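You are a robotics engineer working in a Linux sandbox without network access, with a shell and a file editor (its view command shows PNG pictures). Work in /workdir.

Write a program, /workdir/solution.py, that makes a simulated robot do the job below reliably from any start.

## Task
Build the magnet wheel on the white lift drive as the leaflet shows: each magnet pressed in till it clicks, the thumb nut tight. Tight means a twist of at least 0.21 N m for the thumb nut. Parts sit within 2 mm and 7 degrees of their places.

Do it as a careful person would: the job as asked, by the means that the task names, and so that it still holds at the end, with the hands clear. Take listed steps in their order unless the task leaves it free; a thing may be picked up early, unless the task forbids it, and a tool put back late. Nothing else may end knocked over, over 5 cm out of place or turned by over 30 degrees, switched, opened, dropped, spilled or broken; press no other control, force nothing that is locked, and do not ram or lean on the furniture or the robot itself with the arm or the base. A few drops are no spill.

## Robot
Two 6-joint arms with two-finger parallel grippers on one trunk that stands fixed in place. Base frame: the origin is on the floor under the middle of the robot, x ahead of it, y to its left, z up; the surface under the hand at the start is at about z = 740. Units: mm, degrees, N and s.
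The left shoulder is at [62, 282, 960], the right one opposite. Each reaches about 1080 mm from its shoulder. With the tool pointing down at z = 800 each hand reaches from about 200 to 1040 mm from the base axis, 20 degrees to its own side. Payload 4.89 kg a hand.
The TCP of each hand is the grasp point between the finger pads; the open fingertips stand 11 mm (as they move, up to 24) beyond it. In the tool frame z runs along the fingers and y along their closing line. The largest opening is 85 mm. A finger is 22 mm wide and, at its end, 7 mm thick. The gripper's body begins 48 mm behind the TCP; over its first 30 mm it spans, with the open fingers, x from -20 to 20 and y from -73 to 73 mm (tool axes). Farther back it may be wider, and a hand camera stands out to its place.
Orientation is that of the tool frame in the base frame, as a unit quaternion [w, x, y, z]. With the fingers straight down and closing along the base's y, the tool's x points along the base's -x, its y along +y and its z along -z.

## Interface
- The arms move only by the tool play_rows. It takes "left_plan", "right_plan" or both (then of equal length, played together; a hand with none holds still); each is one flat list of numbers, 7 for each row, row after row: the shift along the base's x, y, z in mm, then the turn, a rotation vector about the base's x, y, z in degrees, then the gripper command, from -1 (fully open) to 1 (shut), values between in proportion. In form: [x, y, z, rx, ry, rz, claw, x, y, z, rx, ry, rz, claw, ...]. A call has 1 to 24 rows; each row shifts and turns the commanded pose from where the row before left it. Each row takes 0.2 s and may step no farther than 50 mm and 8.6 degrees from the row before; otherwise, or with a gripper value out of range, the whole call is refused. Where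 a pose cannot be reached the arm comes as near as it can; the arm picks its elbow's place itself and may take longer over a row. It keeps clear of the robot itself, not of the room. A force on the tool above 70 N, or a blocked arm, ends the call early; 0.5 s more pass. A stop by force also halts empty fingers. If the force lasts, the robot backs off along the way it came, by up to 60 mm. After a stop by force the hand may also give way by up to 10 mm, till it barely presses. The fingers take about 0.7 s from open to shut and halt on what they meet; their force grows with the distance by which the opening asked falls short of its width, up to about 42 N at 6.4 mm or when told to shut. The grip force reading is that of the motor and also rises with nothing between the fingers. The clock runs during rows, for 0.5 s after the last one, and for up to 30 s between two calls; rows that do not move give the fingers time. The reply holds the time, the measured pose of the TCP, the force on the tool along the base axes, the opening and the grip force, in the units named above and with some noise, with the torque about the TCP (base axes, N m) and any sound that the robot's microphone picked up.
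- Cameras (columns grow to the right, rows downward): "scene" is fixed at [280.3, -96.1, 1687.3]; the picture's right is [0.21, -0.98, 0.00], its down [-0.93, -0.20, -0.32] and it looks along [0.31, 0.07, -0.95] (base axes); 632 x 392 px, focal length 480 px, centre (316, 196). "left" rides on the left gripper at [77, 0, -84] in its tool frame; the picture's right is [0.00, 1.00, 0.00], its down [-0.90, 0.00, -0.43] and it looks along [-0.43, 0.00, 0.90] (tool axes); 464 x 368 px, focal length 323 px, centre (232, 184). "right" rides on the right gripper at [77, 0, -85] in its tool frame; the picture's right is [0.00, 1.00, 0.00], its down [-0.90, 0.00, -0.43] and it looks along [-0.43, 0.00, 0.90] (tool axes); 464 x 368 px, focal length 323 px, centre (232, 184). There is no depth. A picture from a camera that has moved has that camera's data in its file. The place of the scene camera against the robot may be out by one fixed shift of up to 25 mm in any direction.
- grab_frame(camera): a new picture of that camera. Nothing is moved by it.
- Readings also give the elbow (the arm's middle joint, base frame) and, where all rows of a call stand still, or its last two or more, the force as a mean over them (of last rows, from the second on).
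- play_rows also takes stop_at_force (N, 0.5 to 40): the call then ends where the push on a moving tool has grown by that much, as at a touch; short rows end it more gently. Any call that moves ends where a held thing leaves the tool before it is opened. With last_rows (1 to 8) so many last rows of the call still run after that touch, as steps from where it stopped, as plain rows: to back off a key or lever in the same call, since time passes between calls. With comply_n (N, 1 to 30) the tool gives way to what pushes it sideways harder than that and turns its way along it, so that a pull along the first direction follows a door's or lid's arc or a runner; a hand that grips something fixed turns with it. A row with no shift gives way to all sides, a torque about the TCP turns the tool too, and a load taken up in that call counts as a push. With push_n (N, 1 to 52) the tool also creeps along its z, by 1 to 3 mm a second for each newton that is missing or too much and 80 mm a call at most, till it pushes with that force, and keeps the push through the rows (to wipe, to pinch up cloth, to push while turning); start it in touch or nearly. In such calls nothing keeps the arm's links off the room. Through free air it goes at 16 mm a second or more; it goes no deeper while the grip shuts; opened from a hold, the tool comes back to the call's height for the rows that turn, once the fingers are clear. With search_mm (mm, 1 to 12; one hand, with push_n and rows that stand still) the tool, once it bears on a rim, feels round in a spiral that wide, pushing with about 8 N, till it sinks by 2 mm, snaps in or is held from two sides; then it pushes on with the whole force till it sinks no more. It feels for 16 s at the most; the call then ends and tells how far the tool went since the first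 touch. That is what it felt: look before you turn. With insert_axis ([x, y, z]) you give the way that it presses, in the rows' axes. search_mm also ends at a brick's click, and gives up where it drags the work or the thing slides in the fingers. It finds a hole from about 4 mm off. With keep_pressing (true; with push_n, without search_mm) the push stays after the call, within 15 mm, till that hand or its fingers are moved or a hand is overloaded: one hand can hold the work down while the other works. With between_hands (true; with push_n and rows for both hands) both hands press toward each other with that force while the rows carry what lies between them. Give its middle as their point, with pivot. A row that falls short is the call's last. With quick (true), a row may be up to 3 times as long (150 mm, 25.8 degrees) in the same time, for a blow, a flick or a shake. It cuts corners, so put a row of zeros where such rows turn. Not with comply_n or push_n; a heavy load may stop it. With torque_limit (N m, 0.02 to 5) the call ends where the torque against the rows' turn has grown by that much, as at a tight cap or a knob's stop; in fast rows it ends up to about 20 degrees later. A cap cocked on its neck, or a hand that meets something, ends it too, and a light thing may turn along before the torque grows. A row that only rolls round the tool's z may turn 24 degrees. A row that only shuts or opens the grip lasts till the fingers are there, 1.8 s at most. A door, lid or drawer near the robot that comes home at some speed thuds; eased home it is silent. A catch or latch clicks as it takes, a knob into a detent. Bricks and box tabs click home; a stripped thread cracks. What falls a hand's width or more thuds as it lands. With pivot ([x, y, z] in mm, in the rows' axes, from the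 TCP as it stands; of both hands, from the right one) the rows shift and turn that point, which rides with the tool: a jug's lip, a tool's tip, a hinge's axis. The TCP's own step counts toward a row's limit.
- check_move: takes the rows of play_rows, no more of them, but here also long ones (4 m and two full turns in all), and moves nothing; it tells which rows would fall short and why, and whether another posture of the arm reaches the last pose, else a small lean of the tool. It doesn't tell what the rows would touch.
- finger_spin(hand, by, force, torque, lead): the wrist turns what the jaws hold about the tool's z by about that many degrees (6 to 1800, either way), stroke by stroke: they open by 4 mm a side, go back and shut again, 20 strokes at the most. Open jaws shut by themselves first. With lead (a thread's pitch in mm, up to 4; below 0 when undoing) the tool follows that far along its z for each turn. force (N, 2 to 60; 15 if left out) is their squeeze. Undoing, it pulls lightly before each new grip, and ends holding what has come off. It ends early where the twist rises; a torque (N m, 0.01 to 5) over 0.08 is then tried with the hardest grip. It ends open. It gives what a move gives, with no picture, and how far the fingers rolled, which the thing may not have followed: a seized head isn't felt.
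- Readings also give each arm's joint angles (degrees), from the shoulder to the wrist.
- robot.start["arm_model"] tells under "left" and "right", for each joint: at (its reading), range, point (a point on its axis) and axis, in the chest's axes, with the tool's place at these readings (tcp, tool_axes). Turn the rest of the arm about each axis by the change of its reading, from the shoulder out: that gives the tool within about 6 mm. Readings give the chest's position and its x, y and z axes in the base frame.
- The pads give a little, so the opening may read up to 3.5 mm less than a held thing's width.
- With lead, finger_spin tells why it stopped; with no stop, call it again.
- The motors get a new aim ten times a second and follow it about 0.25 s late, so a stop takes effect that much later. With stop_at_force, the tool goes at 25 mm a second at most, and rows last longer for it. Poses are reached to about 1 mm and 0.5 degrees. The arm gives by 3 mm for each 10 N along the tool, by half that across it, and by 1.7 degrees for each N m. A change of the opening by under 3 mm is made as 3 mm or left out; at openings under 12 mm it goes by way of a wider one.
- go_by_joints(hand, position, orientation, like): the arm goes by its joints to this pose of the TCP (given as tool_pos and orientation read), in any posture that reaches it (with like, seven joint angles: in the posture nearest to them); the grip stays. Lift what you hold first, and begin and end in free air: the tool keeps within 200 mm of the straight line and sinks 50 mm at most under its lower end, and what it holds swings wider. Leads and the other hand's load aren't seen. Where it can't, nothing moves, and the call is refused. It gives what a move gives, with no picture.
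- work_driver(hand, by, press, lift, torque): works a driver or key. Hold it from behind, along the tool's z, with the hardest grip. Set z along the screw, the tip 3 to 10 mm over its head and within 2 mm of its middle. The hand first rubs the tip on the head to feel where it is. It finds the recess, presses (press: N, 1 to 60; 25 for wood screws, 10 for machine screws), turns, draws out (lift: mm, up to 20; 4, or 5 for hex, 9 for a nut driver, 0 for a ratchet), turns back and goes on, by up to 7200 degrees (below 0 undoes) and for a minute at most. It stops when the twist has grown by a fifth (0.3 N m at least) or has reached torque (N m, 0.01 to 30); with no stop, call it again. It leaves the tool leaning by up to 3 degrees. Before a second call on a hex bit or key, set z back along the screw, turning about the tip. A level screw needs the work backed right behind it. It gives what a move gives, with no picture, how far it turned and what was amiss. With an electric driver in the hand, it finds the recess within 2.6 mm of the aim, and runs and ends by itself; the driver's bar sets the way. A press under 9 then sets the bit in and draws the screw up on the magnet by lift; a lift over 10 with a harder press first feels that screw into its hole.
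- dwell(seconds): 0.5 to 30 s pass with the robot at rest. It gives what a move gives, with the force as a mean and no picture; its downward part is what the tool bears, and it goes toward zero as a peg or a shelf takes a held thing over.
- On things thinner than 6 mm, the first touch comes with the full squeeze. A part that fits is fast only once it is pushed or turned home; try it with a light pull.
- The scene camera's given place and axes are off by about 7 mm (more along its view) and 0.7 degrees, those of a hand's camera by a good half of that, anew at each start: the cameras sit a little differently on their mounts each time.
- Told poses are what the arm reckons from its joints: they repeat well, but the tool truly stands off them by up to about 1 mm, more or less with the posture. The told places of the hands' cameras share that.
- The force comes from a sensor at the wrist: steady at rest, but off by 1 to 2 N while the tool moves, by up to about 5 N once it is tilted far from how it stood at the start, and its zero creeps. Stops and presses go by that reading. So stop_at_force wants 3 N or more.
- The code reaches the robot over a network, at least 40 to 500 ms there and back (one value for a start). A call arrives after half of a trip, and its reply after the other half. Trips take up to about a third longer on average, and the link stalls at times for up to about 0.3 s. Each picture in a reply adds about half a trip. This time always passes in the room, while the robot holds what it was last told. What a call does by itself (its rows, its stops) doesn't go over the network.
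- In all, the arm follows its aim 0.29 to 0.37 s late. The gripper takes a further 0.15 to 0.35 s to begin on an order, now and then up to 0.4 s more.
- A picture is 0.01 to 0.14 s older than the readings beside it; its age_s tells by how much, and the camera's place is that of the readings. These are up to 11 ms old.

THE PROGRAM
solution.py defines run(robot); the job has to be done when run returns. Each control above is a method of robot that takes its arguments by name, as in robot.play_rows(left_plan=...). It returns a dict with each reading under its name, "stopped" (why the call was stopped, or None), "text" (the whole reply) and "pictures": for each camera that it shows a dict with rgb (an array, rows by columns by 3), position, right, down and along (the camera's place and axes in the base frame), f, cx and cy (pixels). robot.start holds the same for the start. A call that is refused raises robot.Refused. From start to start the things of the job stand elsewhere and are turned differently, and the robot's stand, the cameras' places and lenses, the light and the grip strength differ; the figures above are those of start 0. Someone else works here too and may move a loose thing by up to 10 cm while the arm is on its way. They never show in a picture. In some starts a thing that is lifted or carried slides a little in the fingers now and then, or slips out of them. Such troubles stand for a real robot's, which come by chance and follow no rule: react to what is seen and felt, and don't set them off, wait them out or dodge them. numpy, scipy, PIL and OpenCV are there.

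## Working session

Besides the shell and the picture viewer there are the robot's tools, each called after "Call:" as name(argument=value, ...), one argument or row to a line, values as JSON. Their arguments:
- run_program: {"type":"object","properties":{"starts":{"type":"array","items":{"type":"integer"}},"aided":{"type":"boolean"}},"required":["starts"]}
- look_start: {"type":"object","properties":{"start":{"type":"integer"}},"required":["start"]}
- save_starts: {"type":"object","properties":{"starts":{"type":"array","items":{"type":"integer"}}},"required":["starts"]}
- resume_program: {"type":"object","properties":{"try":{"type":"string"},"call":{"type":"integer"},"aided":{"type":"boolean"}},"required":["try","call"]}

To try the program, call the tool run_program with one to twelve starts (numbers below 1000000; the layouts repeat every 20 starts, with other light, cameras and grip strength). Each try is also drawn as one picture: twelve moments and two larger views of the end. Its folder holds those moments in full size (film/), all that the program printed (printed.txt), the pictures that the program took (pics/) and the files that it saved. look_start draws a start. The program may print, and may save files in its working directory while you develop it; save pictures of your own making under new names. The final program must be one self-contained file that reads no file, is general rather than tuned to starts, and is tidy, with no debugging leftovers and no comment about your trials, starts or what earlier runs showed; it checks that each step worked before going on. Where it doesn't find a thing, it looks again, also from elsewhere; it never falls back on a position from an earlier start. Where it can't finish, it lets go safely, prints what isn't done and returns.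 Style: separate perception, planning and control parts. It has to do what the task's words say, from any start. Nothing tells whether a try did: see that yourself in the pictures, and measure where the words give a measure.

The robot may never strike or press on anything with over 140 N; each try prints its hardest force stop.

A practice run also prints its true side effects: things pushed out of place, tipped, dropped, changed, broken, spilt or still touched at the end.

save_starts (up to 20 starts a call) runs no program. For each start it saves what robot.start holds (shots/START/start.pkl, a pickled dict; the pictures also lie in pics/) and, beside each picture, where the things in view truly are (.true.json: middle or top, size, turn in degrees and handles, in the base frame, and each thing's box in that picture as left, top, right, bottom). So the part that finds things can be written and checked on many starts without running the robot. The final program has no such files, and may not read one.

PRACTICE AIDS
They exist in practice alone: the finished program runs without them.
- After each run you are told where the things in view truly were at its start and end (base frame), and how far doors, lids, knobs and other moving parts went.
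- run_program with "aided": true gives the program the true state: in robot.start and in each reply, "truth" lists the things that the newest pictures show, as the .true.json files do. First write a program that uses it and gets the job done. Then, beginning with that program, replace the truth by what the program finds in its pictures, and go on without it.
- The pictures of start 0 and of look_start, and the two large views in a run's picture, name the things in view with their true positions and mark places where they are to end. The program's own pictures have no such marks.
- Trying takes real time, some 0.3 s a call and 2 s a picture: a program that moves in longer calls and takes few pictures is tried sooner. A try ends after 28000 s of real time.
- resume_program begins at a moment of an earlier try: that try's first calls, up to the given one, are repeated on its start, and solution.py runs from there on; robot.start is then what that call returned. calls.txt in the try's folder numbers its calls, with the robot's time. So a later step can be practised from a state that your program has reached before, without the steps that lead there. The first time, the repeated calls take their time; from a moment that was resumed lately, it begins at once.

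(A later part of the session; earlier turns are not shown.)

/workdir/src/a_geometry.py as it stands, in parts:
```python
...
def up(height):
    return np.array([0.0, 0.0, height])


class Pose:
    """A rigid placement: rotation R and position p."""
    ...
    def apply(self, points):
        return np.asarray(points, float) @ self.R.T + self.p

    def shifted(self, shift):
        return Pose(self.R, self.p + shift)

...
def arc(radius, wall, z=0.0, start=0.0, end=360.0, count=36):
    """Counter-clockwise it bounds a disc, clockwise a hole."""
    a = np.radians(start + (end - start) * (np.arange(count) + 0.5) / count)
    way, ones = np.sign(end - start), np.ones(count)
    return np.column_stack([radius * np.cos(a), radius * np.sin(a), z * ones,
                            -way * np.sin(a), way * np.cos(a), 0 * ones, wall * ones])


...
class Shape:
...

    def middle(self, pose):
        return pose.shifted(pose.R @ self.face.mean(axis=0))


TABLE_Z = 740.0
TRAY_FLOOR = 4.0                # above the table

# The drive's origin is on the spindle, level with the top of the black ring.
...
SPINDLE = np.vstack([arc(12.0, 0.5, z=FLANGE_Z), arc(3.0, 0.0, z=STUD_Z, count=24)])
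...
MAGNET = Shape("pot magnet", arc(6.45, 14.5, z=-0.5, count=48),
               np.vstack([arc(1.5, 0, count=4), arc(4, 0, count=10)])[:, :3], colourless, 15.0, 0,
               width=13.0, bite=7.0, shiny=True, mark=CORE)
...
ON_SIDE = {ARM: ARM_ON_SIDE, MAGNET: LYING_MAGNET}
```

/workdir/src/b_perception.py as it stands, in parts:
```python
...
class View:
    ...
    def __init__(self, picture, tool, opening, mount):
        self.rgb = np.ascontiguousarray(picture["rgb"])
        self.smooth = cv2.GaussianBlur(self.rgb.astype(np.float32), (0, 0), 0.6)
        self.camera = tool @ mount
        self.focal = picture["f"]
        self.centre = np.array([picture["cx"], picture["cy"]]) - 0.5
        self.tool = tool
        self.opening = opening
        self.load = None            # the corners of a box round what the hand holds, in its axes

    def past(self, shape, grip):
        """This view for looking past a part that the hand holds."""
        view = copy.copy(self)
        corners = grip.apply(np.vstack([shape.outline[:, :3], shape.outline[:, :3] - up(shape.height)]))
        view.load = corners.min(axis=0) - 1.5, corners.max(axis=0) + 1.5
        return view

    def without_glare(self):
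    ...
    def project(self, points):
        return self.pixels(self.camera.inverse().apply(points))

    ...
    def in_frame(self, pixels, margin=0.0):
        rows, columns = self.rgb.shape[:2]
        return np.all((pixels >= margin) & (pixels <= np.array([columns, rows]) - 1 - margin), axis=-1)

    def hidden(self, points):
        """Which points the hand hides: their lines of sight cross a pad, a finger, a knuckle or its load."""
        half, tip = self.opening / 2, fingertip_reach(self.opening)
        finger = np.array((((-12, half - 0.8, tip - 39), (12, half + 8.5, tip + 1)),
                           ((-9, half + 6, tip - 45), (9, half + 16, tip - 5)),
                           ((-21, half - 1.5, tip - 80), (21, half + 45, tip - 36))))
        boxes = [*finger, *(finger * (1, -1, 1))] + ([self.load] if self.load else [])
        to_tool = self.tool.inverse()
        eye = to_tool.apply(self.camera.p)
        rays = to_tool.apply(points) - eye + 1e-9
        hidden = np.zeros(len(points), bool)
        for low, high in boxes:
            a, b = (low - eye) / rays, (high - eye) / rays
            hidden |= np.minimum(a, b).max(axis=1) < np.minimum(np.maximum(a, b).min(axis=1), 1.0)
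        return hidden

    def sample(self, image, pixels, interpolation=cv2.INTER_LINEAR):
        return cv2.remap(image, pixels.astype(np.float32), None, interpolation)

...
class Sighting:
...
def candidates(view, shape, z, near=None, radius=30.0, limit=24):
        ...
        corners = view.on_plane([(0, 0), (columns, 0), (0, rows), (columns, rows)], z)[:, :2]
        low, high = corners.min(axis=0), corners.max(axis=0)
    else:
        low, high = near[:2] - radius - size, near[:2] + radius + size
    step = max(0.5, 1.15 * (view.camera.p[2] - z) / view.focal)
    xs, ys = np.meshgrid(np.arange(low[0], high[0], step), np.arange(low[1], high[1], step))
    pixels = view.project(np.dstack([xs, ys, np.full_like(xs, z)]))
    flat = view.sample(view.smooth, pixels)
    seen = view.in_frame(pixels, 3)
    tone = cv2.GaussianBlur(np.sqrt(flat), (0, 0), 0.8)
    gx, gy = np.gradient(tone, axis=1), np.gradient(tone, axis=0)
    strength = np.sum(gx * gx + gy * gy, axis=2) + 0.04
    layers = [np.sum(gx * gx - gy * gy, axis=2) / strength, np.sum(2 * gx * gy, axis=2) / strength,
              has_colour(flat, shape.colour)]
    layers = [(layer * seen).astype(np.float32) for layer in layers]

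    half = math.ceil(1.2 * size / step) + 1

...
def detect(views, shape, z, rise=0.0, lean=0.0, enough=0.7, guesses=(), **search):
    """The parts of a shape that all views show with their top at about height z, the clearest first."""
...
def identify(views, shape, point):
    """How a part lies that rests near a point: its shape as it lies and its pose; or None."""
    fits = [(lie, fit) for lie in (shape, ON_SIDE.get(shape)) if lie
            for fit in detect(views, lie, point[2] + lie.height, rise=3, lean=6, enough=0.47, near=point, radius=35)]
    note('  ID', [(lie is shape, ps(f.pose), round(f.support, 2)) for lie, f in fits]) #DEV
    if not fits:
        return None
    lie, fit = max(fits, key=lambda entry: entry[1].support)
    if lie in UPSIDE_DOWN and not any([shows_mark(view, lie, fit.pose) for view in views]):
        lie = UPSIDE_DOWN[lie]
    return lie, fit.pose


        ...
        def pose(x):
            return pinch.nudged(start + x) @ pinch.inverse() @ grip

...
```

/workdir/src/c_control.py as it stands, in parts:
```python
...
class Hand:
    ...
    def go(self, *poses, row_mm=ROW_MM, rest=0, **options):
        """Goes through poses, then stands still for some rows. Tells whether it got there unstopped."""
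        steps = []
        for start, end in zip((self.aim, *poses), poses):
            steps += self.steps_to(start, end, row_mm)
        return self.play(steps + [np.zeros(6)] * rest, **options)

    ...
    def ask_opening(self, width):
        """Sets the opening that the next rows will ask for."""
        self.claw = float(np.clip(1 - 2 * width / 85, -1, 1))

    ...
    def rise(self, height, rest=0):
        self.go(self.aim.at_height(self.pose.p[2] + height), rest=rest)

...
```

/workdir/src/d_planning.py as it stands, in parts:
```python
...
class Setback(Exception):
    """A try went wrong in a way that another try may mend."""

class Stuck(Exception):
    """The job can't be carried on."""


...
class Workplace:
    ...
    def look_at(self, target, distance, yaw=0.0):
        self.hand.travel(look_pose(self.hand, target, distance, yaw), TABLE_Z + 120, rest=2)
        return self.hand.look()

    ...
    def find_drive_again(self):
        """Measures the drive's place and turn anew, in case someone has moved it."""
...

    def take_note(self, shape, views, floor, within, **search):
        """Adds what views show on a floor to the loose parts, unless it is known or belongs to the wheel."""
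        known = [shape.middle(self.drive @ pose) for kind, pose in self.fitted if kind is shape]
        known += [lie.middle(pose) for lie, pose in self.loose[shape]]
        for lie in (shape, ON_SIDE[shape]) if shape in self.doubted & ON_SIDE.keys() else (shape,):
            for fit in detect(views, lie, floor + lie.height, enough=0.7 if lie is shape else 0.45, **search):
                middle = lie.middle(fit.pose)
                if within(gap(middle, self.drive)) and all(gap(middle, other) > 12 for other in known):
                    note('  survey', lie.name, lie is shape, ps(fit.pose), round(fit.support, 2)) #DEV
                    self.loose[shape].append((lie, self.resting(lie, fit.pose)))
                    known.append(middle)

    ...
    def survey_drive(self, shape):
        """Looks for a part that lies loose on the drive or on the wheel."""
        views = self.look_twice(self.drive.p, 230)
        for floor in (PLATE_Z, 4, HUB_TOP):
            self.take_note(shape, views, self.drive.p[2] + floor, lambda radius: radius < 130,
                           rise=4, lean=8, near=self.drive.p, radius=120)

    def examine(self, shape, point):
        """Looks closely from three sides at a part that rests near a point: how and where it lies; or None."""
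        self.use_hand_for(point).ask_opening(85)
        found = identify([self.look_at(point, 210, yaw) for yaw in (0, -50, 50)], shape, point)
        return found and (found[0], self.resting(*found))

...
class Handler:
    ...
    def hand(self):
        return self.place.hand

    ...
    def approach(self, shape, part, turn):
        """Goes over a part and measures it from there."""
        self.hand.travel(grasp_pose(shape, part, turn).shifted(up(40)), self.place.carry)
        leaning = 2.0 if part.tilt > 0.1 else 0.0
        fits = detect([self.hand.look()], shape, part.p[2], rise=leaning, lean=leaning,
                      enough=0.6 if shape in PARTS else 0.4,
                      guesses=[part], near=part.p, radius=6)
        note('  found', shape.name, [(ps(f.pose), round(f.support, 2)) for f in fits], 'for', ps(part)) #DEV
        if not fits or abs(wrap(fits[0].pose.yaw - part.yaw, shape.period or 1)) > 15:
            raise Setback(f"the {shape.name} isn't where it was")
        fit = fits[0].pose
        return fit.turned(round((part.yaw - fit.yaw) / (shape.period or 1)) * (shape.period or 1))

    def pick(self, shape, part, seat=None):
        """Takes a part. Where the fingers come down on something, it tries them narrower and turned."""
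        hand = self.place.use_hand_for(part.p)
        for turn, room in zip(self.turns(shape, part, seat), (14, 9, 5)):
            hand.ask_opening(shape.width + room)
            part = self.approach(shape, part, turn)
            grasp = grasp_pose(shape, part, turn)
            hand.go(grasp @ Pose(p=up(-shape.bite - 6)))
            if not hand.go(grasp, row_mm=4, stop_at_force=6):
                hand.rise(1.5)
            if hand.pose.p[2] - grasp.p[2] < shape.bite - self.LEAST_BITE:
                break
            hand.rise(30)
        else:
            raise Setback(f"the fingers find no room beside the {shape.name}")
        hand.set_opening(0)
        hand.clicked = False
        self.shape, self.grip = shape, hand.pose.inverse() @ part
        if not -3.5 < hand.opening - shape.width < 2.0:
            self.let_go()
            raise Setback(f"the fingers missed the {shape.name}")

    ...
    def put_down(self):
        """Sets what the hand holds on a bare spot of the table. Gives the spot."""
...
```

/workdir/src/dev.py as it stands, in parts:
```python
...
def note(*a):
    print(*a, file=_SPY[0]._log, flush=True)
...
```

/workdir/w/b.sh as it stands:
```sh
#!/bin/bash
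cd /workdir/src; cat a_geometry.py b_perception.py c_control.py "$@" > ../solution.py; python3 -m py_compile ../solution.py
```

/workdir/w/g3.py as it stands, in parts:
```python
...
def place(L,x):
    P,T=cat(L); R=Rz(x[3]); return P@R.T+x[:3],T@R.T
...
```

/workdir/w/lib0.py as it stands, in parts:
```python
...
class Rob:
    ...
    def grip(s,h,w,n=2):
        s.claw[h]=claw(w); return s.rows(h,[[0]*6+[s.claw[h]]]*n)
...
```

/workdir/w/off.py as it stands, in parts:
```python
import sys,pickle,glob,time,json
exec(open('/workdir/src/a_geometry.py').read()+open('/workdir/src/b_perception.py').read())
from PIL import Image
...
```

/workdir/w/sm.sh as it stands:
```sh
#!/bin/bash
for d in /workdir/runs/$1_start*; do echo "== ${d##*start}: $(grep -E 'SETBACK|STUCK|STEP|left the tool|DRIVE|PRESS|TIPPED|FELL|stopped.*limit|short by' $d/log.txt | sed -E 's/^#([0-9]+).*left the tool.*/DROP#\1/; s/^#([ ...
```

```bash
cd /workdir; sed -n 310,600p src/d_planning.py
```

```text
            self.pick(lie, part)
            part = self.set_upright(shape, self.put_down())
        self.pick(shape, part, seat)

    def check_hold(self):
        if self.hand.opening < self.shape.width - 5:
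            shape, self.shape = self.shape, None
            raise Setback(f"the {shape.name} slipped out of the fingers")

    def look_at_grip(self):
        """Measures how the part sits in the fingers. Gives the view, for looking past it."""
        self.check_hold()
        view = self.hand.look()
        fit = measure_held(view, self.shape, self.grip)
        note('  held', ps(self.grip.inverse() @ fit.pose), round(fit.support, 2)) #DEV
        if fit.support < 0.55:
            raise Setback(f"the {self.shape.name} slid in the fingers")
        self.grip = fit.pose
        return view.past(self.shape, self.grip)

    def take_aim(self, locate):
        """Brings the part over its seat and measures both from there. Gives the seat.

        locate() tells where the seat should be, and locate(view) where a picture shows it.
        """
        place = self.place
        for _ in range(4):
            seat = locate()
            arrived = self.hand.travel((seat @ self.grip.inverse()).at_height(place.carry), place.carry, rest=2)
            self.check_hold()
            if not arrived:
                raise Setback("the hand met something on its way")
            view = self.look_at_grip()
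            if place.track_drive(view):
                return locate(view)
            place.find_drive_again()
        raise Setback("the lift drive isn't where it was")

    def offer(self, seat, offset, entry, force):
        """Lowers the part at an offset from its seat till it meets something. Gives how high it stays."""
        goal = seat @ Pose(p=(*offset, 0)) @ self.grip.inverse()
        self.hand.line_up(goal.shifted(up(entry + 2.5)))
        e = seat.inverse() @ self.part #DEV
        touched = self.hand.lower(goal.p[2] - 5, force, row_mm=1)
        note('  PECK', self.shape.name, offset, ps(e), '->', ps(seat.inverse() @ self.part), touched, self.hand.clicked) #DEV
        self.check_hold()
        if not touched and not self.hand.clicked:
            raise Setback(f"the {self.shape.name} meets nothing where its seat should be")
        return self.hand.pose.p[2] - goal.p[2]

    def set_in(self, locate, entry, force):
        """Gets the part into its seat, which it enters by a depth. Gives the seat as last measured."""
        for offsets in self.PECKS:
            seat = self.take_aim(locate)
            if any(self.offer(seat, offset, entry, force) < entry / 2 or self.hand.clicked for offset in offsets):
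                return seat
        raise Setback(f"the {self.shape.name} doesn't go in")

    def let_go(self, rise=35):
        shape, self.shape = self.shape, None
        self.hand.set_opening(max(shape.width, self.hand.opening) + 9)
        self.hand.rise(rise, rest=2)

    def press(self, point, yaw, force):
        """Pushes down on a point with the shut fingertips. Gives how high over it they stop."""
        hand = self.hand
        goal = hand_pose(point + up(fingertip_reach(0)), yaw)
        hand.set_opening(0)
        hand.go(goal.shifted(up(12)))
        hand.lower(goal.p[2] - 15, force, row_mm=1)
        short = hand.pose.p[2] - goal.p[2]
        note('  PRESS', round(short, 2), hand.force, hand.clicked) #DEV
        hand.ask_opening(25)
        hand.rise(35, rest=2)
        return short

    def put_down(self):
        """Sets what the hand holds on a bare spot of the table. Gives the spot."""
        hand, shape = self.hand, self.shape
        spot = self.place.bare_spot()
        level = Pose.level(spot + up(shape.height), (FINGERS_DOWN @ self.grip).yaw)
        goal = (level @ self.grip.inverse()).shifted(spot + up(shape.height) - shape.middle(level).p)
        hand.travel(goal.shifted(up(25)), self.place.carry)
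        hand.lower(goal.p[2] - 8, 4)
        self.let_go()
        return spot

    def tip_over(self, shape, part, spot):
        """Gives a part a quarter turn: takes it by its leading edge, leans the hand over and sets it down.

        The hand always leans to its own side, so that each quarter turn adds to the last.
        """
        hand = self.hand
        way = 90 * hand.sign
        turns = (90, -90) if shape.period == 360 else (0, 180) if shape.period else (way - part.yaw,)
        facing = min((part.turned(turn) for turn in turns if hand.can_turn_to(part.turned(turn))),
                     key=lambda pose: abs(wrap(pose.yaw - way)))
        edge = (facing.inverse() @ part).apply(shape.outline[:, :3])
        (_, low, _), (front, high, _) = edge.min(axis=0), edge.max(axis=0)
        from_corner = hand_pose((-FINGER_WIDTH / 2, 0, fingertip_reach(high - low)))
        grasp = facing @ Pose(rotation((0, -10, 0)), (front - 2, (low + high) / 2, 5.3 - shape.height)) @ from_corner
        release = Pose.level(spot + up(2), way) @ Pose(rotation((0, 62, 0))) @ from_corner

        hand.ask_opening(high - low + 14)
        hand.travel(grasp.shifted(up(30)), self.place.carry)
        hand.go(grasp, row_mm=4, stop_at_force=6)
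        hand.set_opening(0)
        hand.go(grasp.shifted(up(50)), release.shifted(up(50)), release.shifted(up(12)), rest=1)
        hand.lower(release.p[2] - 6, 4, row_mm=1)
        note('TIPPED', hand.pose.p - release.p, hand.opening) #DEV
        hand.set_opening(high - low + 12)
        hand.go(release.shifted(up(60)), hand_pose(spot + up(110), way))

    def set_upright(self, shape, spot):
        """Tips the part on a bare spot over till it is right side up. Gives its pose."""
        for _ in range(6):
            found = self.place.examine(shape, spot)
            if not found:
                break
            if found[0] is shape:
                return found[1]
            self.tip_over(*found, spot)
        raise Setback(f"the {shape.name} can't be set upright")


# ======================================================================================
# Planning: the leaflet's steps
# ======================================================================================

class Builder:
    TRIES = 6
    TIGHT = 0.3                     # N m, with a margin over what is asked

    def __init__(self, robot):
        self.place = Workplace(robot)
        self.handler = Handler(self.place)
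        self.steps = [("the wheel hub", HUB, self.fit_hub),
                      *((f"wheel arm {k + 1}", ARM, partial(self.fit_arm, k)) for k in range(6)),
                      *((f"magnet {k + 1}", MAGNET, partial(self.fit_magnet, k)) for k in range(6)),
                      ("the clamp disc", DISC, self.fit_disc), ("the thumb nut", NUT, self.fit_nut)]

    def height_over(self, shape, seat):
        """How high the picture shows a part over its seat."""
        fit = measure(self.place.hand.look(), shape, seat, heights=(0, 3))
        miss = seat.inverse() @ fit.pose
        note('  SITS', shape.name, ps(miss), round(fit.support, 2)) #DEV
        return miss.p[2] if fit.support > 0.55 and gap(fit.pose, seat) < 3 and miss.tilt < 5 else math.inf

    def confirm(self, shape, seat, point):
        """Checks a part that has been let go; if it doesn't look home, it is pressed at a point and felt."""
        if not -4 < self.height_over(shape, seat) < 2:
            felt = self.handler.press(seat.apply(point), self.place.hand.aim.yaw, 10)
            if abs(felt) > 1.5 or abs(self.height_over(shape, seat)) > 4:
                raise Setback(f"the {shape.name} doesn't sit in its place")
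        return seat

    def fit_hub(self):
        place, handler = self.place, self.handler
        handler.fetch(HUB)
        turn = 60 * round(wrap((FINGERS_DOWN @ handler.grip).yaw - place.drive.yaw) / 60)
        seat = handler.set_in(lambda view=None: place.over_spindle(HUB_TOP, place.drive.yaw + turn),
                              entry=HEX_Z - FLANGE_Z, force=8)
        handler.let_go(45)
        return self.confirm(HUB, seat, (18, 10, 0))

    def fit_arm(self, index):
        place, handler = self.place, self.handler
        handler.fetch(ARM, place.slot(index))

        def locate(view=None):
            if view:
                place.track_hub(view)
            return place.slot(index).nudged((0.3, 0, 0, 0, 0, 0))       # the dovetail's play is all outward

        seat = handler.set_in(locate, entry=ARM.height, force=8)
        if handler.part.p[2] - seat.p[2] > 1:
            place.hand.lower(place.hand.pose.p[2] - ARM.height, 15, row_mm=1)
        handler.let_go()
        return self.confirm(ARM, seat, (-38, 0, 0))

    def fit_magnet(self, index):
        place, handler = self.place, self.handler
        handler.fetch(MAGNET)
        hand = place.hand
        handler.grip = handler.grip.turned(-(FINGERS_DOWN @ handler.grip).yaw)
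        turn = 0 if hand.can_turn_to(place.slot(index) @ FINGERS_DOWN) else 180
        in_socket = Pose.level(up(MAGNET.height - SOCKET_DEPTH), turn)

        def locate(view=None):
            if not view:
                return place.slot(index) @ in_socket
            place.track_hub(view)
            fit = max((refine([view], ARM, place.slot(index).nudged((0, swing, 0, 0, 0, swing))) for swing in (0, -2, 2)),
                      key=lambda fit: fit.support)
            note('  arm', ps(place.slot(index).inverse() @ fit.pose), round(fit.support, 2)) #DEV
            if fit.support < 0.5:
                raise Setback("the magnet's socket isn't to be seen")
            return fit.pose @ in_socket

        seat = handler.set_in(locate, entry=SOCKET_DEPTH, force=7)
        if not hand.clicked:
            hand.lower(hand.pose.p[2] - SOCKET_DEPTH, 14, row_mm=1)
        handler.let_go(30)
        if not hand.clicked:
            short = handler.press(seat.p, hand.aim.yaw, 35)
            if not hand.clicked and abs(short) > 1.2:
                raise Setback("the magnet didn't click in")
        return seat

    def fetch_for_stud(self, shape, height):
        """Takes a part that goes over the stud at any turn. Gives what tells its seat."""
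        self.handler.fetch(shape)
        yaw = (FINGERS_DOWN @ self.handler.grip).yaw
        return lambda view=None: self.place.over_spindle(height, yaw)

    def fit_disc(self):
        seat = self.handler.set_in(self.fetch_for_stud(DISC, DISC_TOP), entry=STUD_Z - HUB_TOP, force=5)
        self.handler.let_go(45)
        return self.confirm(DISC, seat, (-16, 0, 0))

    def fit_nut(self):
        seat = self.handler.take_aim(self.fetch_for_stud(NUT, DISC_TOP + NUT.height))
        hand = self.place.hand
        self.handler.offer(seat, (0, 0), STUD_Z - DISC_TOP, force=4)
        self.handler.shape = None
        for _ in range(7):
            tight = hand.screw(1080, THREAD_PITCH, self.TIGHT)
            fit = measure(hand.look(), NUT, seat, heights=(0, 3, 6, 9), turns=(0, 10, 20))
            height = fit.pose.p[2] - seat.p[2]
            note('  spin', tight, ps(seat.inverse() @ fit.pose), round(fit.support, 2)) #DEV
            if fit.support < 0.5:
                break
            if tight and height < 2.5:
                hand.rise(50)
                return seat
            if tight:
                hand.screw(-360, THREAD_PITCH, 2 * self.TIGHT)
        hand.rise(50)
        raise Setback("the thumb nut doesn't run down its thread")

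    def attempt(self, shape, step):
        """Does a step; after a setback it frees the hand, looks the drive over and tries again."""
        place, handler = self.place, self.handler
        for _ in range(self.TRIES):
            note('STEP', getattr(step, 'func', step).__name__, getattr(step, 'args', '')) #DEV
            try:
                seat = step()
                place.fitted.append((shape, place.drive.inverse() @ seat))
                return
            except Setback as setback:
                print(f"Setback: {setback}.")
                note('SETBACK', setback) #DEV
            if handler.shape:
                handler.put_down()
            place.loose[shape].clear()
            place.doubted.add(shape)
            place.hand.ask_opening(85)
            place.find_drive_again()
            place.survey_drive(shape)
        raise Stuck("too many setbacks")

    def build(self):
        self.place.use(self.place.left)
        while self.steps:
            self.attempt(*self.steps[0][1:])
            self.steps.pop(0)

    def stand_clear(self):
        place = self.place
        if self.handler.shape:
            self.handler.put_down()
        if place.drive:
            place.hand.ask_opening(85)
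            place.look_at(place.drive.p, 360)


def run(robot):
    builder = Builder(robot)
    try:
        builder.build()
        print("The magnet wheel is built and its nut is tight.")
    except (Stuck, robot.Refused) as reason:
        print(f"Stopped: {reason}. Not fitted: {', '.join(name for name, _, _ in builder.steps)}.")
        note('STUCK', reason) #DEV
    builder.stand_clear()
```

```bash
cd /workdir; cp src/d_planning.py src/old_d3.py; cp src/b_perception.py src/old_b2.py; cp src/a_geometry.py src/old_a2.py
python3 - <<'E'
import re
def sub(f, a, b):
    s=open(f).read(); assert s.count(a)==1,(f,a,s.count(a)); open(f,'w').write(s.replace(a,b))
A,B,D='src/a_geometry.py','src/b_perception.py','src/d_planning.py'
sub(A,'''    def middle(self, pose):
        return pose.shifted(pose.R @ self.face.mean(axis=0))
''','''    def middle(self, pose):
        return pose.shifted(pose.R @ self.face.mean(axis=0))

    def corners(self, pose):
        """Points round the part's top and bottom."""
        return pose.apply(np.vstack([self.outline[:, :3], self.outline[:, :3] - up(self.height)]))
''')
sub(B,'''        self.load = None            # the corners of a box round what the hand holds, in its axes
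''','''        self.load = None            # the corners of a box round what the hand holds, in its axes
        self.blanked = np.zeros(self.rgb.shape[:2], np.uint8)
''')
sub(B,'''        corners = grip.apply(np.vstack([shape.outline[:, :3], shape.outline[:, :3] - up(shape.height)]))
        view.load = corners.min(axis=0) - 1.5, corners.max(axis=0) + 1.5
        return view
''','''        corners = shape.corners(grip)
        view.load = corners.min(axis=0) - 1.5, corners.max(axis=0) + 1.5
        return view

    def ignoring(self, solids):
        """This view with some things, each given by its corners, counted as out of sight."""
        view = copy.copy(self)
        view.blanked = self.blanked.copy()
        for corners in solids:
            widened = (corners + arc(2.5, 0, count=8)[:, None, :3]).reshape(-1, 3)
            cv2.fillConvexPoly(view.blanked, cv2.convexHull(self.project(widened).astype(np.int32)), 1)
        return view
''')
sub(B,'''    def hidden(self, points):
        """Which points the hand hides: their lines of sight cross a pad, a finger, a knuckle or its load."""''','''    def ignored(self, pixels):
        return self.sample(self.blanked, pixels, cv2.INTER_NEAREST) > 0

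    def hidden(self, points):
        """Which points are ignored or behind a pad, a finger, a knuckle or the hand's load."""''')
sub(B,'''        hidden = np.zeros(len(points), bool)
''','''        hidden = self.ignored(self.project(points)[None])[0]
''')
sub(B,"seen = view.in_frame(pixels, 3)\n","seen = view.in_frame(pixels, 3) & ~view.ignored(pixels)\n")
sub(B,'''    fits = [(lie, fit) for lie in (shape, ON_SIDE.get(shape)) if lie
            for fit in detect(views, lie, point[2] + lie.height, rise=3, lean=6, enough=0.47, near=point, radius=35)]''',
'''    fits = [(lie, fit) for lie in (shape, ON_SIDE.get(shape)) if lie
            for fit in detect(views, lie, point[2] + lie.height, rise=3, lean=6,
                              enough=0.47 if shape.shiny else 0.65, near=point, radius=35)]''')
sub(D,'''class Stuck(Exception):''','''class Moved(Setback):
    """A part isn't where it was seen."""


class Stuck(Exception):''')
sub(D,'''    def take_note(self, shape, views, floor, within, **search):
        """Adds what views show on a floor to the loose parts, unless it is known or belongs to the wheel."""
        known = [shape.middle(self.drive @ pose) for kind, pose in self.fitted if kind is shape]
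        known += [lie.middle(pose) for lie, pose in self.loose[shape]]
''','''    def past_the_wheel(self, shape, views):
        """Views in which neither the stud nor the fitted parts can be taken for a loose part of a shape."""
        solids = [shape.corners(self.drive @ pose) for kind, pose in self.fitted if kind is shape]
        if shape is MAGNET:
            solids.append(self.drive.apply(SPINDLE[:, :3]))
        return [view.ignoring(solids) for view in views]

    def take_note(self, shape, views, floor, within, **search):
        """Adds what views show on a floor to the loose parts, unless it is known."""
        views = self.past_the_wheel(shape, views)
        known = [lie.middle(pose) for lie, pose in self.loose[shape]]
''')
sub(D,'''        found = identify([self.look_at(point, 210, yaw) for yaw in (0, -50, 50)], shape, point)
''','''        views = [self.look_at(point, 210, yaw) for yaw in (0, -50, 50)]
        found = identify(self.past_the_wheel(shape, views), shape, point)
''')
sub(D,'''raise Setback(f"the {shape.name} isn't where it was")''','''raise Moved(f"the {shape.name} isn't where it was")''')
sub(D,'''            hand.go(grasp @ Pose(p=up(-shape.bite - 6)))
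            if not hand.go(grasp, row_mm=4, stop_at_force=6):
                hand.rise(1.5)
''','''            if not all(hand.go(grasp @ Pose(p=up(-back)), row_mm=4, stop_at_force=6) for back in (shape.bite + 6, 0)):
                hand.rise(1.5)
''')
sub(D,'''        for _ in range(self.TRIES):
            note(''','''        for earlier_tries in range(self.TRIES):
            note(''')
sub(D,'''                note('SETBACK', setback) #DEV
            if handler.shape:
                handler.put_down()
            place.loose[shape].clear()
            place.doubted.add(shape)
            place.hand.ask_opening(85)
            place.find_drive_again()
            place.survey_drive(shape)
''','''                note('SETBACK', setback) #DEV
                if earlier_tries or not isinstance(setback, Moved):
                    place.doubted.add(shape)
            if handler.shape:
                handler.put_down()
            place.loose[shape].clear()
            if shape in place.doubted:
                place.hand.ask_opening(85)
                place.find_drive_again()
                place.survey_drive(shape)
''')
E
w/b.sh d_planning.py dev.py x9.py && echo ok; bash w/sm.sh 023 | cut -c1-700
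```

```text
ok
== 0: [arm(4)] FELL wheel arm 3/16 [([543.0, 203.0, 753.0], 90)]; wheel arm slipped out of the fingers; fingers missed the wheel arm; [magnet(3)] magnet's socket isn't to be seen; fingers find no room beside the pot magnet; fingers find no room beside the pot magnet; fingers find no room beside the pot magnet; fingers find no room beside the pot magnet; fingers find no room beside the pot magnet; STUCK too many setbacks; 
== 1: [arm(4)] FELL wheel arm 10/21 []; wheel arm slipped out of the fingers; wheel arm isn't where it was; fingers missed the wheel arm; fingers missed the wheel arm; wheel arm isn't where it was; [arm(5)] FORCE#246; fingers find no room beside the wheel arm; [magnet(1)] magnet's socket isn't to be seen; magnet's socket isn't to be seen; FORCE#393; fingers find no room beside the pot magnet; magnet's socket isn't to be seen; magnet's socket isn't to be seen; FELL pot magnet 4/9 [([710.0, -67.0, 747.0], 180)]; pot magnet slipped out of the fingers; STUCK too many setbacks; 
== 18: [hub] FELL wheel hub 1/9 []; wheel hub slipped out of the fingers; [arm(3)] FELL wheel arm 1/21 []; wheel arm slipped out of the fingers; [magnet(0)] magnet's socket isn't to be seen; fingers find no room beside the pot magnet; pot magnet isn't where it was; FELL pot magnet 6/15 [([522.0, -147.0, 750.0], 90)]; pot magnet slipped out of the fingers; magnet's socket isn't to be seen; fingers find no room beside the pot magnet; STUCK too many setbacks; 
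== 2: [arm(0)] wheel arm isn't where it was; [arm(1)] FELL wheel arm 2/10 []; wheel arm slipped out of the fingers; [magnet(0)] magnet's socket isn't to be seen; pot magnet isn't where it was; fingers find no room beside the pot magnet; magnet's socket isn't to be seen; pot magnet isn't where it was; FELL pot magnet 2/12 [([584.0, -253.0, 754.0], 91)]; pot magnet slipped out of the fingers; STUCK too many setbacks; 
== 3: [arm(0)] wheel arm isn't where it was; [arm(3)] FELL wheel arm 3/7 [([682.0, 162.0, 766.0], 90)]; wheel arm slipped out of the fingers; [arm(5)] STUCK no wheel arm is to be found; 
== 5: [arm(4)] FELL wheel arm 11/17 []; wheel arm slipped out of the fingers; [magnet(1)] magnet's socket isn't to be seen; fingers find no room beside the pot magnet; fingers find no room beside the pot magnet; fingers find no room beside the pot magnet; fingers find no room beside the pot magnet; magnet's socket isn't to be seen; STUCK too many setbacks; 
```

Call:
run_program(
  starts=[0,1,2,3,5,18],
  aided=true,
)

```text
start 0: the program ran to its end; ended at 827 s after 416 calls; force stops 0; side effects: none; picture: runs/024_start0/film.png
truly, at the start (base frame, mm): lift drive middle [576.0, 21.0, 772.0], turned 98.0 degrees; wheel hub middle [664.0, -174.0, 751.0], turned -83.0 degrees; wheel arm middle [543.0, 312.0, 750.0], turned -86.0 degrees; wheel arm middle [543.0, 208.0, 750.0], turned 84.0 degrees; wheel arm middle [605.0, 312.0, 750.0], turned -96.0 degrees; wheel arm middle [605.0, 208.0, 750.0], turned 95.0 degrees; wheel arm middle [667.0, 312.0, 750.0], turned -82.0 degrees; wheel arm middle [667.0, 208.0, 750.0], turned 88.0 degrees; clamp disc middle [655.0, -250.0, 749.0], turned -97.0 degrees; pot magnet middle [548.0, -180.0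, 751.0], turned 83.0 degrees; pot magnet middle [542.0, -230.0, 751.0], turned 83.0 degrees; pot magnet middle [536.0, -279.0, 751.0], turned 83.0 degrees; pot magnet middle [594.0, -186.0, 751.0], turned 83.0 degrees; pot magnet middle [588.0, -235.0, 751.0], turned 83.0 degrees; pot magnet middle [582.0, -285.0, 751.0], turned 83.0 degrees; thumb nut middle [646.0, -317.0, 751.0], turned 83.0 degrees
truly, at the end (base frame, mm): lift drive middle [576.0, 21.0, 772.0], turned 98.0 degrees; wheel hub middle [570.0, 20.0, 778.0], turned -82.0 degrees; wheel arm middle [607.0, 50.0, 780.0], turned 39.0 degrees; wheel arm middle [577.0, -27.0, 780.0], turned -82.0 degrees; wheel arm middle [614.0, 2.0, 780.0], turned -22.0 degrees; wheel arm middle [564.0, 67.0, 780.0], turned 97.0 degrees; wheel arm middle [533.0, -9.0, 780.0], turned -142.0 degrees; wheel arm middle [527.0, 38.0, 780.0], turned 158.0 degrees; clamp disc middle [654.0, -250.0, 749.0], turned -97.0 degrees; pot magnet middle [580.0, -48.0, 787.0], turned 1.0 degrees; pot magnet middle [516.0, -22.0, 787.0], turned -60.0 degrees; pot magnet middle [559.0, -91.0, 747.0], turned -3.0 degrees; pot magnet middle [561.0, 88.0, 787.0], turned 180.0 degrees; pot magnet middle [507.0, 46.0, 787.0], turned -120.0 degrees; pot magnet middle [634.0, -6.0, 787.0], turned 61.0 degrees; arm tray middle [605.0, 260.0, 744.0], turned -90.0 degrees
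Setback: the wheel arm isn't where it was.
Setback: the wheel arm slipped out of the fingers.
Setback: the pot magnet slipped out of the fingers.
Setback: the pot magnet isn't where it was.
Setback: the fingers find no room beside the pot magnet.
Setback: the pot magnet isn't where it was.
Setback: the pot magnet isn't where it was.
Setback: the pot magnet isn't where it was.
Stopped: too many setbacks. Not fitted: magnet 6, the clamp disc, the thumb nut.

start 1: the program ran to its end; ended at 1307 s after 535 calls; force stops 0; side effects: none; picture: runs/024_start1/film.png
truly, at the start (base frame, mm): lift drive middle [696.0, 68.0, 772.0], turned -19.0 degrees; wheel hub middle [757.0, -120.0, 751.0], turned -78.0 degrees; wheel arm middle [643.0, 362.0, 750.0], turned -86.0 degrees; wheel arm middle [643.0, 258.0, 750.0], turned 84.0 degrees; wheel arm middle [705.0, 362.0, 750.0], turned -96.0 degrees; wheel arm middle [705.0, 258.0, 750.0], turned 95.0 degrees; wheel arm middle [767.0, 362.0, 750.0], turned -82.0 degrees; wheel arm middle [767.0, 258.0, 750.0], turned 88.0 degrees; clamp disc middle [754.0, -196.0, 749.0], turned -92.0 degrees; pot magnet middle [642.0, -136.0, 751.0], turned 88.0 degrees; pot magnet middle [641.0, -186.0, 751.0], turned 88.0 degrees; pot magnet middle [639.0, -236.0, 751.0], turned 88.0 degrees; pot magnet middle [688.0, -138.0, 751.0], turned 88.0 degrees; pot magnet middle [687.0, -188.0, 751.0], turned 88.0 degrees; pot magnet middle [685.0, -238.0, 751.0], turned 88.0 degrees; thumb nut middle [752.0, -264.0, 751.0], turned 88.0 degrees
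truly, at the end (base frame, mm): lift drive middle [696.0, 68.0, 772.0], turned -19.0 degrees; wheel hub middle [698.0, 74.0, 778.0], turned -83.0 degrees; wheel arm middle [655.0, 92.0, 780.0], turned 158.0 degrees; wheel arm middle [742.0, 55.0, 780.0], turned -23.0 degrees; wheel arm middle [735.0, 103.0, 780.0], turned 39.0 degrees; wheel arm middle [693.0, 121.0, 780.0], turned 96.0 degrees; wheel arm middle [661.0, 45.0, 780.0], turned -141.0 degrees; wheel arm middle [705.0, 27.0, 780.0], turned -81.0 degrees; clamp disc middle [754.0, -196.0, 749.0], turned -92.0 degrees; pot magnet middle [635.0, 99.0, 787.0], turned -119.0 degrees; pot magnet middle [751.0, 116.0, 787.0], turned 127.0 degrees; pot magnet middle [691.0, 142.0, 787.0], turned -176.0 degrees; pot magnet middle [761.0, 47.0, 787.0], turned 65.0 degrees; pot magnet middle [692.0, 128.0, 793.0], turned 178.0 degrees; thumb nut middle [752.0, -264.0, 751.0], turned 88.0 degrees; shirt basket middle [765.0, -455.0, 785.0], turned 180.0 degrees
Setback: the wheel arm slipped out of the fingers.
Setback: the pot magnet slipped out of the fingers.
Setback: the pot magnet slid in the fingers.
Setback: the pot magnet slid in the fingers.
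Stopped: no pot magnet is to be found. Not fitted: magnet 5, magnet 6, the clamp disc, the thumb nut.

start 2: the program ran to its end; ended at 576 s after 265 calls; force stops 0; side effects: none; picture: runs/024_start2/film.png
truly, at the start (base frame, mm): lift drive middle [648.0, -37.0, 772.0], turned -78.0 degrees; wheel hub middle [713.0, -229.0, 751.0], turned -83.0 degrees; wheel arm middle [593.0, 262.0, 750.0], turned -86.0 degrees; wheel arm middle [593.0, 158.0, 750.0], turned 84.0 degrees; wheel arm middle [655.0, 262.0, 750.0], turned -96.0 degrees; wheel arm middle [655.0, 158.0, 750.0], turned 95.0 degrees; wheel arm middle [717.0, 262.0, 750.0], turned -82.0 degrees; wheel arm middle [717.0, 158.0, 750.0], turned 88.0 degrees; clamp disc middle [703.0, -304.0, 749.0], turned -97.0 degrees; pot magnet middle [598.0, -234.0, 751.0], turned 83.0 degrees; pot magnet middle [591.0, -284.0, 751.0], turned 83.0 degrees; pot magnet middle [585.0, -333.0, 751.0], turned 83.0 degrees; pot magnet middle [643.0, -240.0, 751.0], turned 83.0 degrees; pot magnet middle [637.0, -290.0, 751.0], turned 83.0 degrees; pot magnet middle [630.0, -339.0, 751.0], turned 83.0 degrees; thumb nut middle [694.0, -372.0, 751.0], turned 83.0 degrees
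truly, at the end (base frame, mm): lift drive middle [648.0, -37.0, 772.0], turned -78.0 degrees; wheel hub middle [654.0, -36.0, 778.0], turned -78.0 degrees; wheel arm middle [699.0, -31.0, 778.0], turned -39.0 degrees; wheel arm middle [593.0, 158.0, 750.0], turned 84.0 degrees; wheel arm middle [655.0, 262.0, 750.0], turned -96.0 degrees; wheel arm middle [664.0, -82.0, 780.0], turned -78.0 degrees; wheel arm middle [717.0, 262.0, 750.0], turned -82.0 degrees; wheel arm middle [717.0, 158.0, 750.0], turned 88.0 degrees; clamp disc middle [703.0, -304.0, 749.0], turned -97.0 degrees; pot magnet middle [598.0, -234.0, 751.0], turned 83.0 degrees; pot magnet middle [591.0, -284.0, 751.0], turned 83.0 degrees; pot magnet middle [585.0, -333.0, 751.0], turned 83.0 degrees; pot magnet middle [643.0, -240.0, 751.0], turned 83.0 degrees; pot magnet middle [637.0, -290.0, 751.0], turned 83.0 degrees; pot magnet middle [630.0, -339.0, 751.0], turned 83.0 degrees; thumb nut middle [694.0, -372.0, 751.0], turned 83.0 degrees
Setback: the wheel arm slipped out of the fingers.
Setback: the fingers find no room beside the wheel arm.
Setback: the fingers find no room beside the wheel arm.
Setback: the fingers find no room beside the wheel arm.
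Setback: the fingers find no room beside the wheel arm.
Setback: the fingers find no room beside the wheel arm.
Stopped: too many setbacks. Not fitted: wheel arm 2, wheel arm 3, wheel arm 4, wheel arm 5, wheel arm 6, magnet 1, magnet 2, magnet 3, magnet 4, magnet 5, magnet 6, the clamp disc, the thumb nut.

start 3: the program ran to its end; ended at 558 s after 236 calls; force stops 0; side effects: none; picture: runs/024_start3/film.png
truly, at the start (base frame, mm): lift drive middle [631.0, 67.0, 772.0], turned -98.0 degrees; wheel hub middle [708.0, -131.0, 751.0], turned -82.0 degrees; wheel arm middle [593.0, 362.0, 750.0], turned -86.0 degrees; wheel arm middle [593.0, 258.0, 750.0], turned 84.0 degrees; wheel arm middle [655.0, 362.0, 750.0], turned -96.0 degrees; wheel arm middle [655.0, 258.0, 750.0], turned 95.0 degrees; wheel arm middle [717.0, 362.0, 750.0], turned -82.0 degrees; wheel arm middle [717.0, 258.0, 750.0], turned 88.0 degrees; clamp disc middle [700.0, -207.0, 749.0], turned -96.0 degrees; pot magnet middle [593.0, -138.0, 751.0], turned 84.0 degrees; pot magnet middle [587.0, -188.0, 751.0], turned 84.0 degrees; pot magnet middle [582.0, -238.0, 751.0], turned 84.0 degrees; pot magnet middle [638.0, -144.0, 751.0], turned 84.0 degrees; pot magnet middle [633.0, -193.0, 751.0], turned 84.0 degrees; pot magnet middle [627.0, -243.0, 751.0], turned 84.0 degrees; thumb nut middle [692.0, -274.0, 751.0], turned 84.0 degrees
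truly, at the end (base frame, mm): lift drive middle [631.0, 67.0, 772.0], turned -98.0 degrees; wheel hub middle [637.0, 66.0, 778.0], turned -96.0 degrees; wheel arm middle [675.0, 38.0, 780.0], turned -37.0 degrees; wheel arm middle [632.0, 19.0, 780.0], turned -98.0 degrees; wheel arm middle [593.0, 46.0, 780.0], turned -156.0 degrees; wheel arm middle [680.0, 84.0, 780.0], turned 23.0 degrees; wheel arm middle [599.0, 94.0, 780.0], turned 142.0 degrees; wheel arm middle [643.0, 112.0, 780.0], turned 82.0 degrees; clamp disc middle [700.0, -207.0, 749.0], turned -96.0 degrees; pot magnet middle [593.0, -138.0, 751.0], turned 84.0 degrees; pot magnet middle [587.0, -188.0, 751.0], turned 84.0 degrees; pot magnet middle [629.0, -2.0, 787.0], turned -14.0 degrees; pot magnet middle [638.0, -144.0, 751.0], turned 84.0 degrees; arm tray middle [655.0, 310.0, 744.0], turned -90.0 degrees; magnet tray middle [651.0, -195.0, 744.0], turned -96.0 degrees; magnet wheel leaflet middle [911.0, -17.0, 873.0], turned -97.0 degrees
Setback: the wheel arm slipped out of the fingers.
Setback: the pot magnet slipped out of the fingers.
Stopped: the lift drive isn't to be seen. Not fitted: magnet 2, magnet 3, magnet 4, magnet 5, magnet 6, the clamp disc, the thumb nut.

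start 5: the program ran to its end; ended at 1653 s after 643 calls; force stops 0; side effects: none; picture: runs/024_start5/film.png
truly, at the start (base frame, mm): lift drive middle [576.0, 12.0, 772.0], turned -93.0 degrees; wheel hub middle [655.0, -155.0, 751.0], turned -76.0 degrees; wheel arm middle [549.0, 312.0, 750.0], turned -86.0 degrees; wheel arm middle [549.0, 208.0, 750.0], turned 84.0 degrees; wheel arm middle [611.0, 313.0, 750.0], turned -96.0 degrees; wheel arm middle [611.0, 208.0, 750.0], turned 95.0 degrees; wheel arm middle [673.0, 313.0, 750.0], turned -82.0 degrees; wheel arm middle [673.0, 209.0, 750.0], turned 88.0 degrees; clamp disc middle [655.0, -231.0, 749.0], turned -90.0 degrees; pot magnet middle [541.0, -175.0, 751.0], turned 90.0 degrees; pot magnet middle [541.0, -225.0, 751.0], turned 90.0 degrees; pot magnet middle [541.0, -275.0, 751.0], turned 90.0 degrees; pot magnet middle [587.0, -175.0, 751.0], turned 90.0 degrees; pot magnet middle [587.0, -225.0, 751.0], turned 90.0 degrees; pot magnet middle [587.0, -275.0, 751.0], turned 90.0 degrees; thumb nut middle [655.0, -299.0, 751.0], turned 90.0 degrees
truly, at the end (base frame, mm): lift drive middle [576.0, 12.0, 772.0], turned -93.0 degrees; wheel hub middle [582.0, 12.0, 778.0], turned -94.0 degrees; wheel arm middle [560.0, 118.0, 746.0], turned 13.0 degrees; wheel arm middle [579.0, -35.0, 780.0], turned -93.0 degrees; wheel arm middle [625.0, 34.0, 780.0], turned 27.0 degrees; wheel arm middle [622.0, -14.0, 780.0], turned -33.0 degrees; wheel arm middle [543.0, 38.0, 780.0], turned 147.0 degrees; wheel arm middle [585.0, 59.0, 780.0], turned 88.0 degrees; clamp disc middle [655.0, -231.0, 749.0], turned -90.0 degrees; pot magnet middle [541.0, -175.0, 751.0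], turned 90.0 degrees; pot magnet middle [541.0, -225.0, 751.0], turned 90.0 degrees; pot magnet middle [541.0, -275.0, 751.0], turned 90.0 degrees; pot magnet middle [587.0, -175.0, 751.0], turned 90.0 degrees; pot magnet middle [587.0, -225.0, 751.0], turned 90.0 degrees; pot magnet middle [587.0, -275.0, 751.0], turned 90.0 degrees; thumb nut middle [655.0, -299.0, 751.0], turned 90.0 degrees
Setback: the wheel arm slipped out of the fingers.
Setback: the wheel arm slipped out of the fingers.
Setback: the fingers find no room beside the wheel arm.
Setback: the fingers find no room beside the wheel arm.
Setback: the fingers find no room beside the wheel arm.
Setback: the fingers find no room beside the wheel arm.
Setback: the fingers find no room beside the wheel arm.
Setback: the fingers find no room beside the wheel arm.
Setback: the fingers find no room beside the wheel arm.
Setback: the fingers find no room beside the wheel arm.
Setback: the fingers find no room beside the wheel arm.
Setback: the fingers find no room beside the wheel arm.
Setback: the fingers find no room beside the wheel arm.
Setback: the fingers find no room beside the wheel arm.
Stopped: too many setbacks. Not fitted: wheel arm 6, magnet 1, magnet 2, magnet 3, magnet 4, magnet 5, magnet 6, the clamp disc, the thumb nut.

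start 18: the program ran to its end; ended at 556 s after 245 calls; force stops 0; side effects: none; picture: runs/024_start18/film.png
truly, at the start (base frame, mm): lift drive middle [557.0, 19.0, 772.0], turned 106.0 degrees; wheel hub middle [663.0, -166.0, 751.0], turned -71.0 degrees; wheel arm middle [543.0, 312.0, 750.0], turned -86.0 degrees; wheel arm middle [543.0, 208.0, 750.0], turned 84.0 degrees; wheel arm middle [605.0, 312.0, 750.0], turned -96.0 degrees; wheel arm middle [605.0, 208.0, 750.0], turned 95.0 degrees; wheel arm middle [667.0, 312.0, 750.0], turned -82.0 degrees; wheel arm middle [667.0, 208.0, 750.0], turned 88.0 degrees; clamp disc middle [670.0, -242.0, 749.0], turned -85.0 degrees; pot magnet middle [551.0, -197.0, 751.0], turned 95.0 degrees; pot magnet middle [556.0, -247.0, 751.0], turned 95.0 degrees; pot magnet middle [560.0, -296.0, 751.0], turned 95.0 degrees; pot magnet middle [597.0, -193.0, 751.0], turned 95.0 degrees; pot magnet middle [602.0, -242.0, 751.0], turned 95.0 degrees; pot magnet middle [606.0, -292.0, 751.0], turned 95.0 degrees; thumb nut middle [676.0, -310.0, 751.0], turned 95.0 degrees
truly, at the end (base frame, mm): lift drive middle [557.0, 19.0, 772.0], turned 106.0 degrees; wheel hub middle [551.0, 18.0, 778.0], turned -72.0 degrees; wheel arm middle [583.0, 53.0, 780.0], turned 47.0 degrees; wheel arm middle [505.0, 28.0, 780.0], turned 167.0 degrees; wheel arm middle [598.0, 8.0, 780.0], turned -12.0 degrees; wheel arm middle [536.0, 62.0, 780.0], turned 108.0 degrees; wheel arm middle [519.0, -18.0, 780.0], turned -131.0 degrees; wheel arm middle [566.0, -28.0, 780.0], turned -71.0 degrees; clamp disc middle [670.0, -242.0, 749.0], turned -85.0 degrees; pot magnet middle [551.0, -197.0, 751.0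], turned 95.0 degrees; pot magnet middle [556.0, -247.0, 751.0], turned 95.0 degrees; pot magnet middle [597.0, -193.0, 751.0], turned 95.0 degrees; pot magnet middle [599.0, -163.0, 751.0], turned 100.0 degrees; pot magnet middle [530.0, 83.0, 787.0], turned -156.0 degrees; arm tray middle [605.0, 260.0, 744.0], turned -90.0 degrees; magnet tray middle [619.0, -241.0, 744.0], turned -85.0 degrees
Setback: the wheel hub slipped out of the fingers.
Setback: the wheel arm slipped out of the fingers.
Setback: the pot magnet slipped out of the fingers.
Stopped: the lift drive isn't to be seen. Not fitted: magnet 2, magnet 3, magnet 4, magnet 5, magnet 6, the clamp disc, the thumb nut.
```

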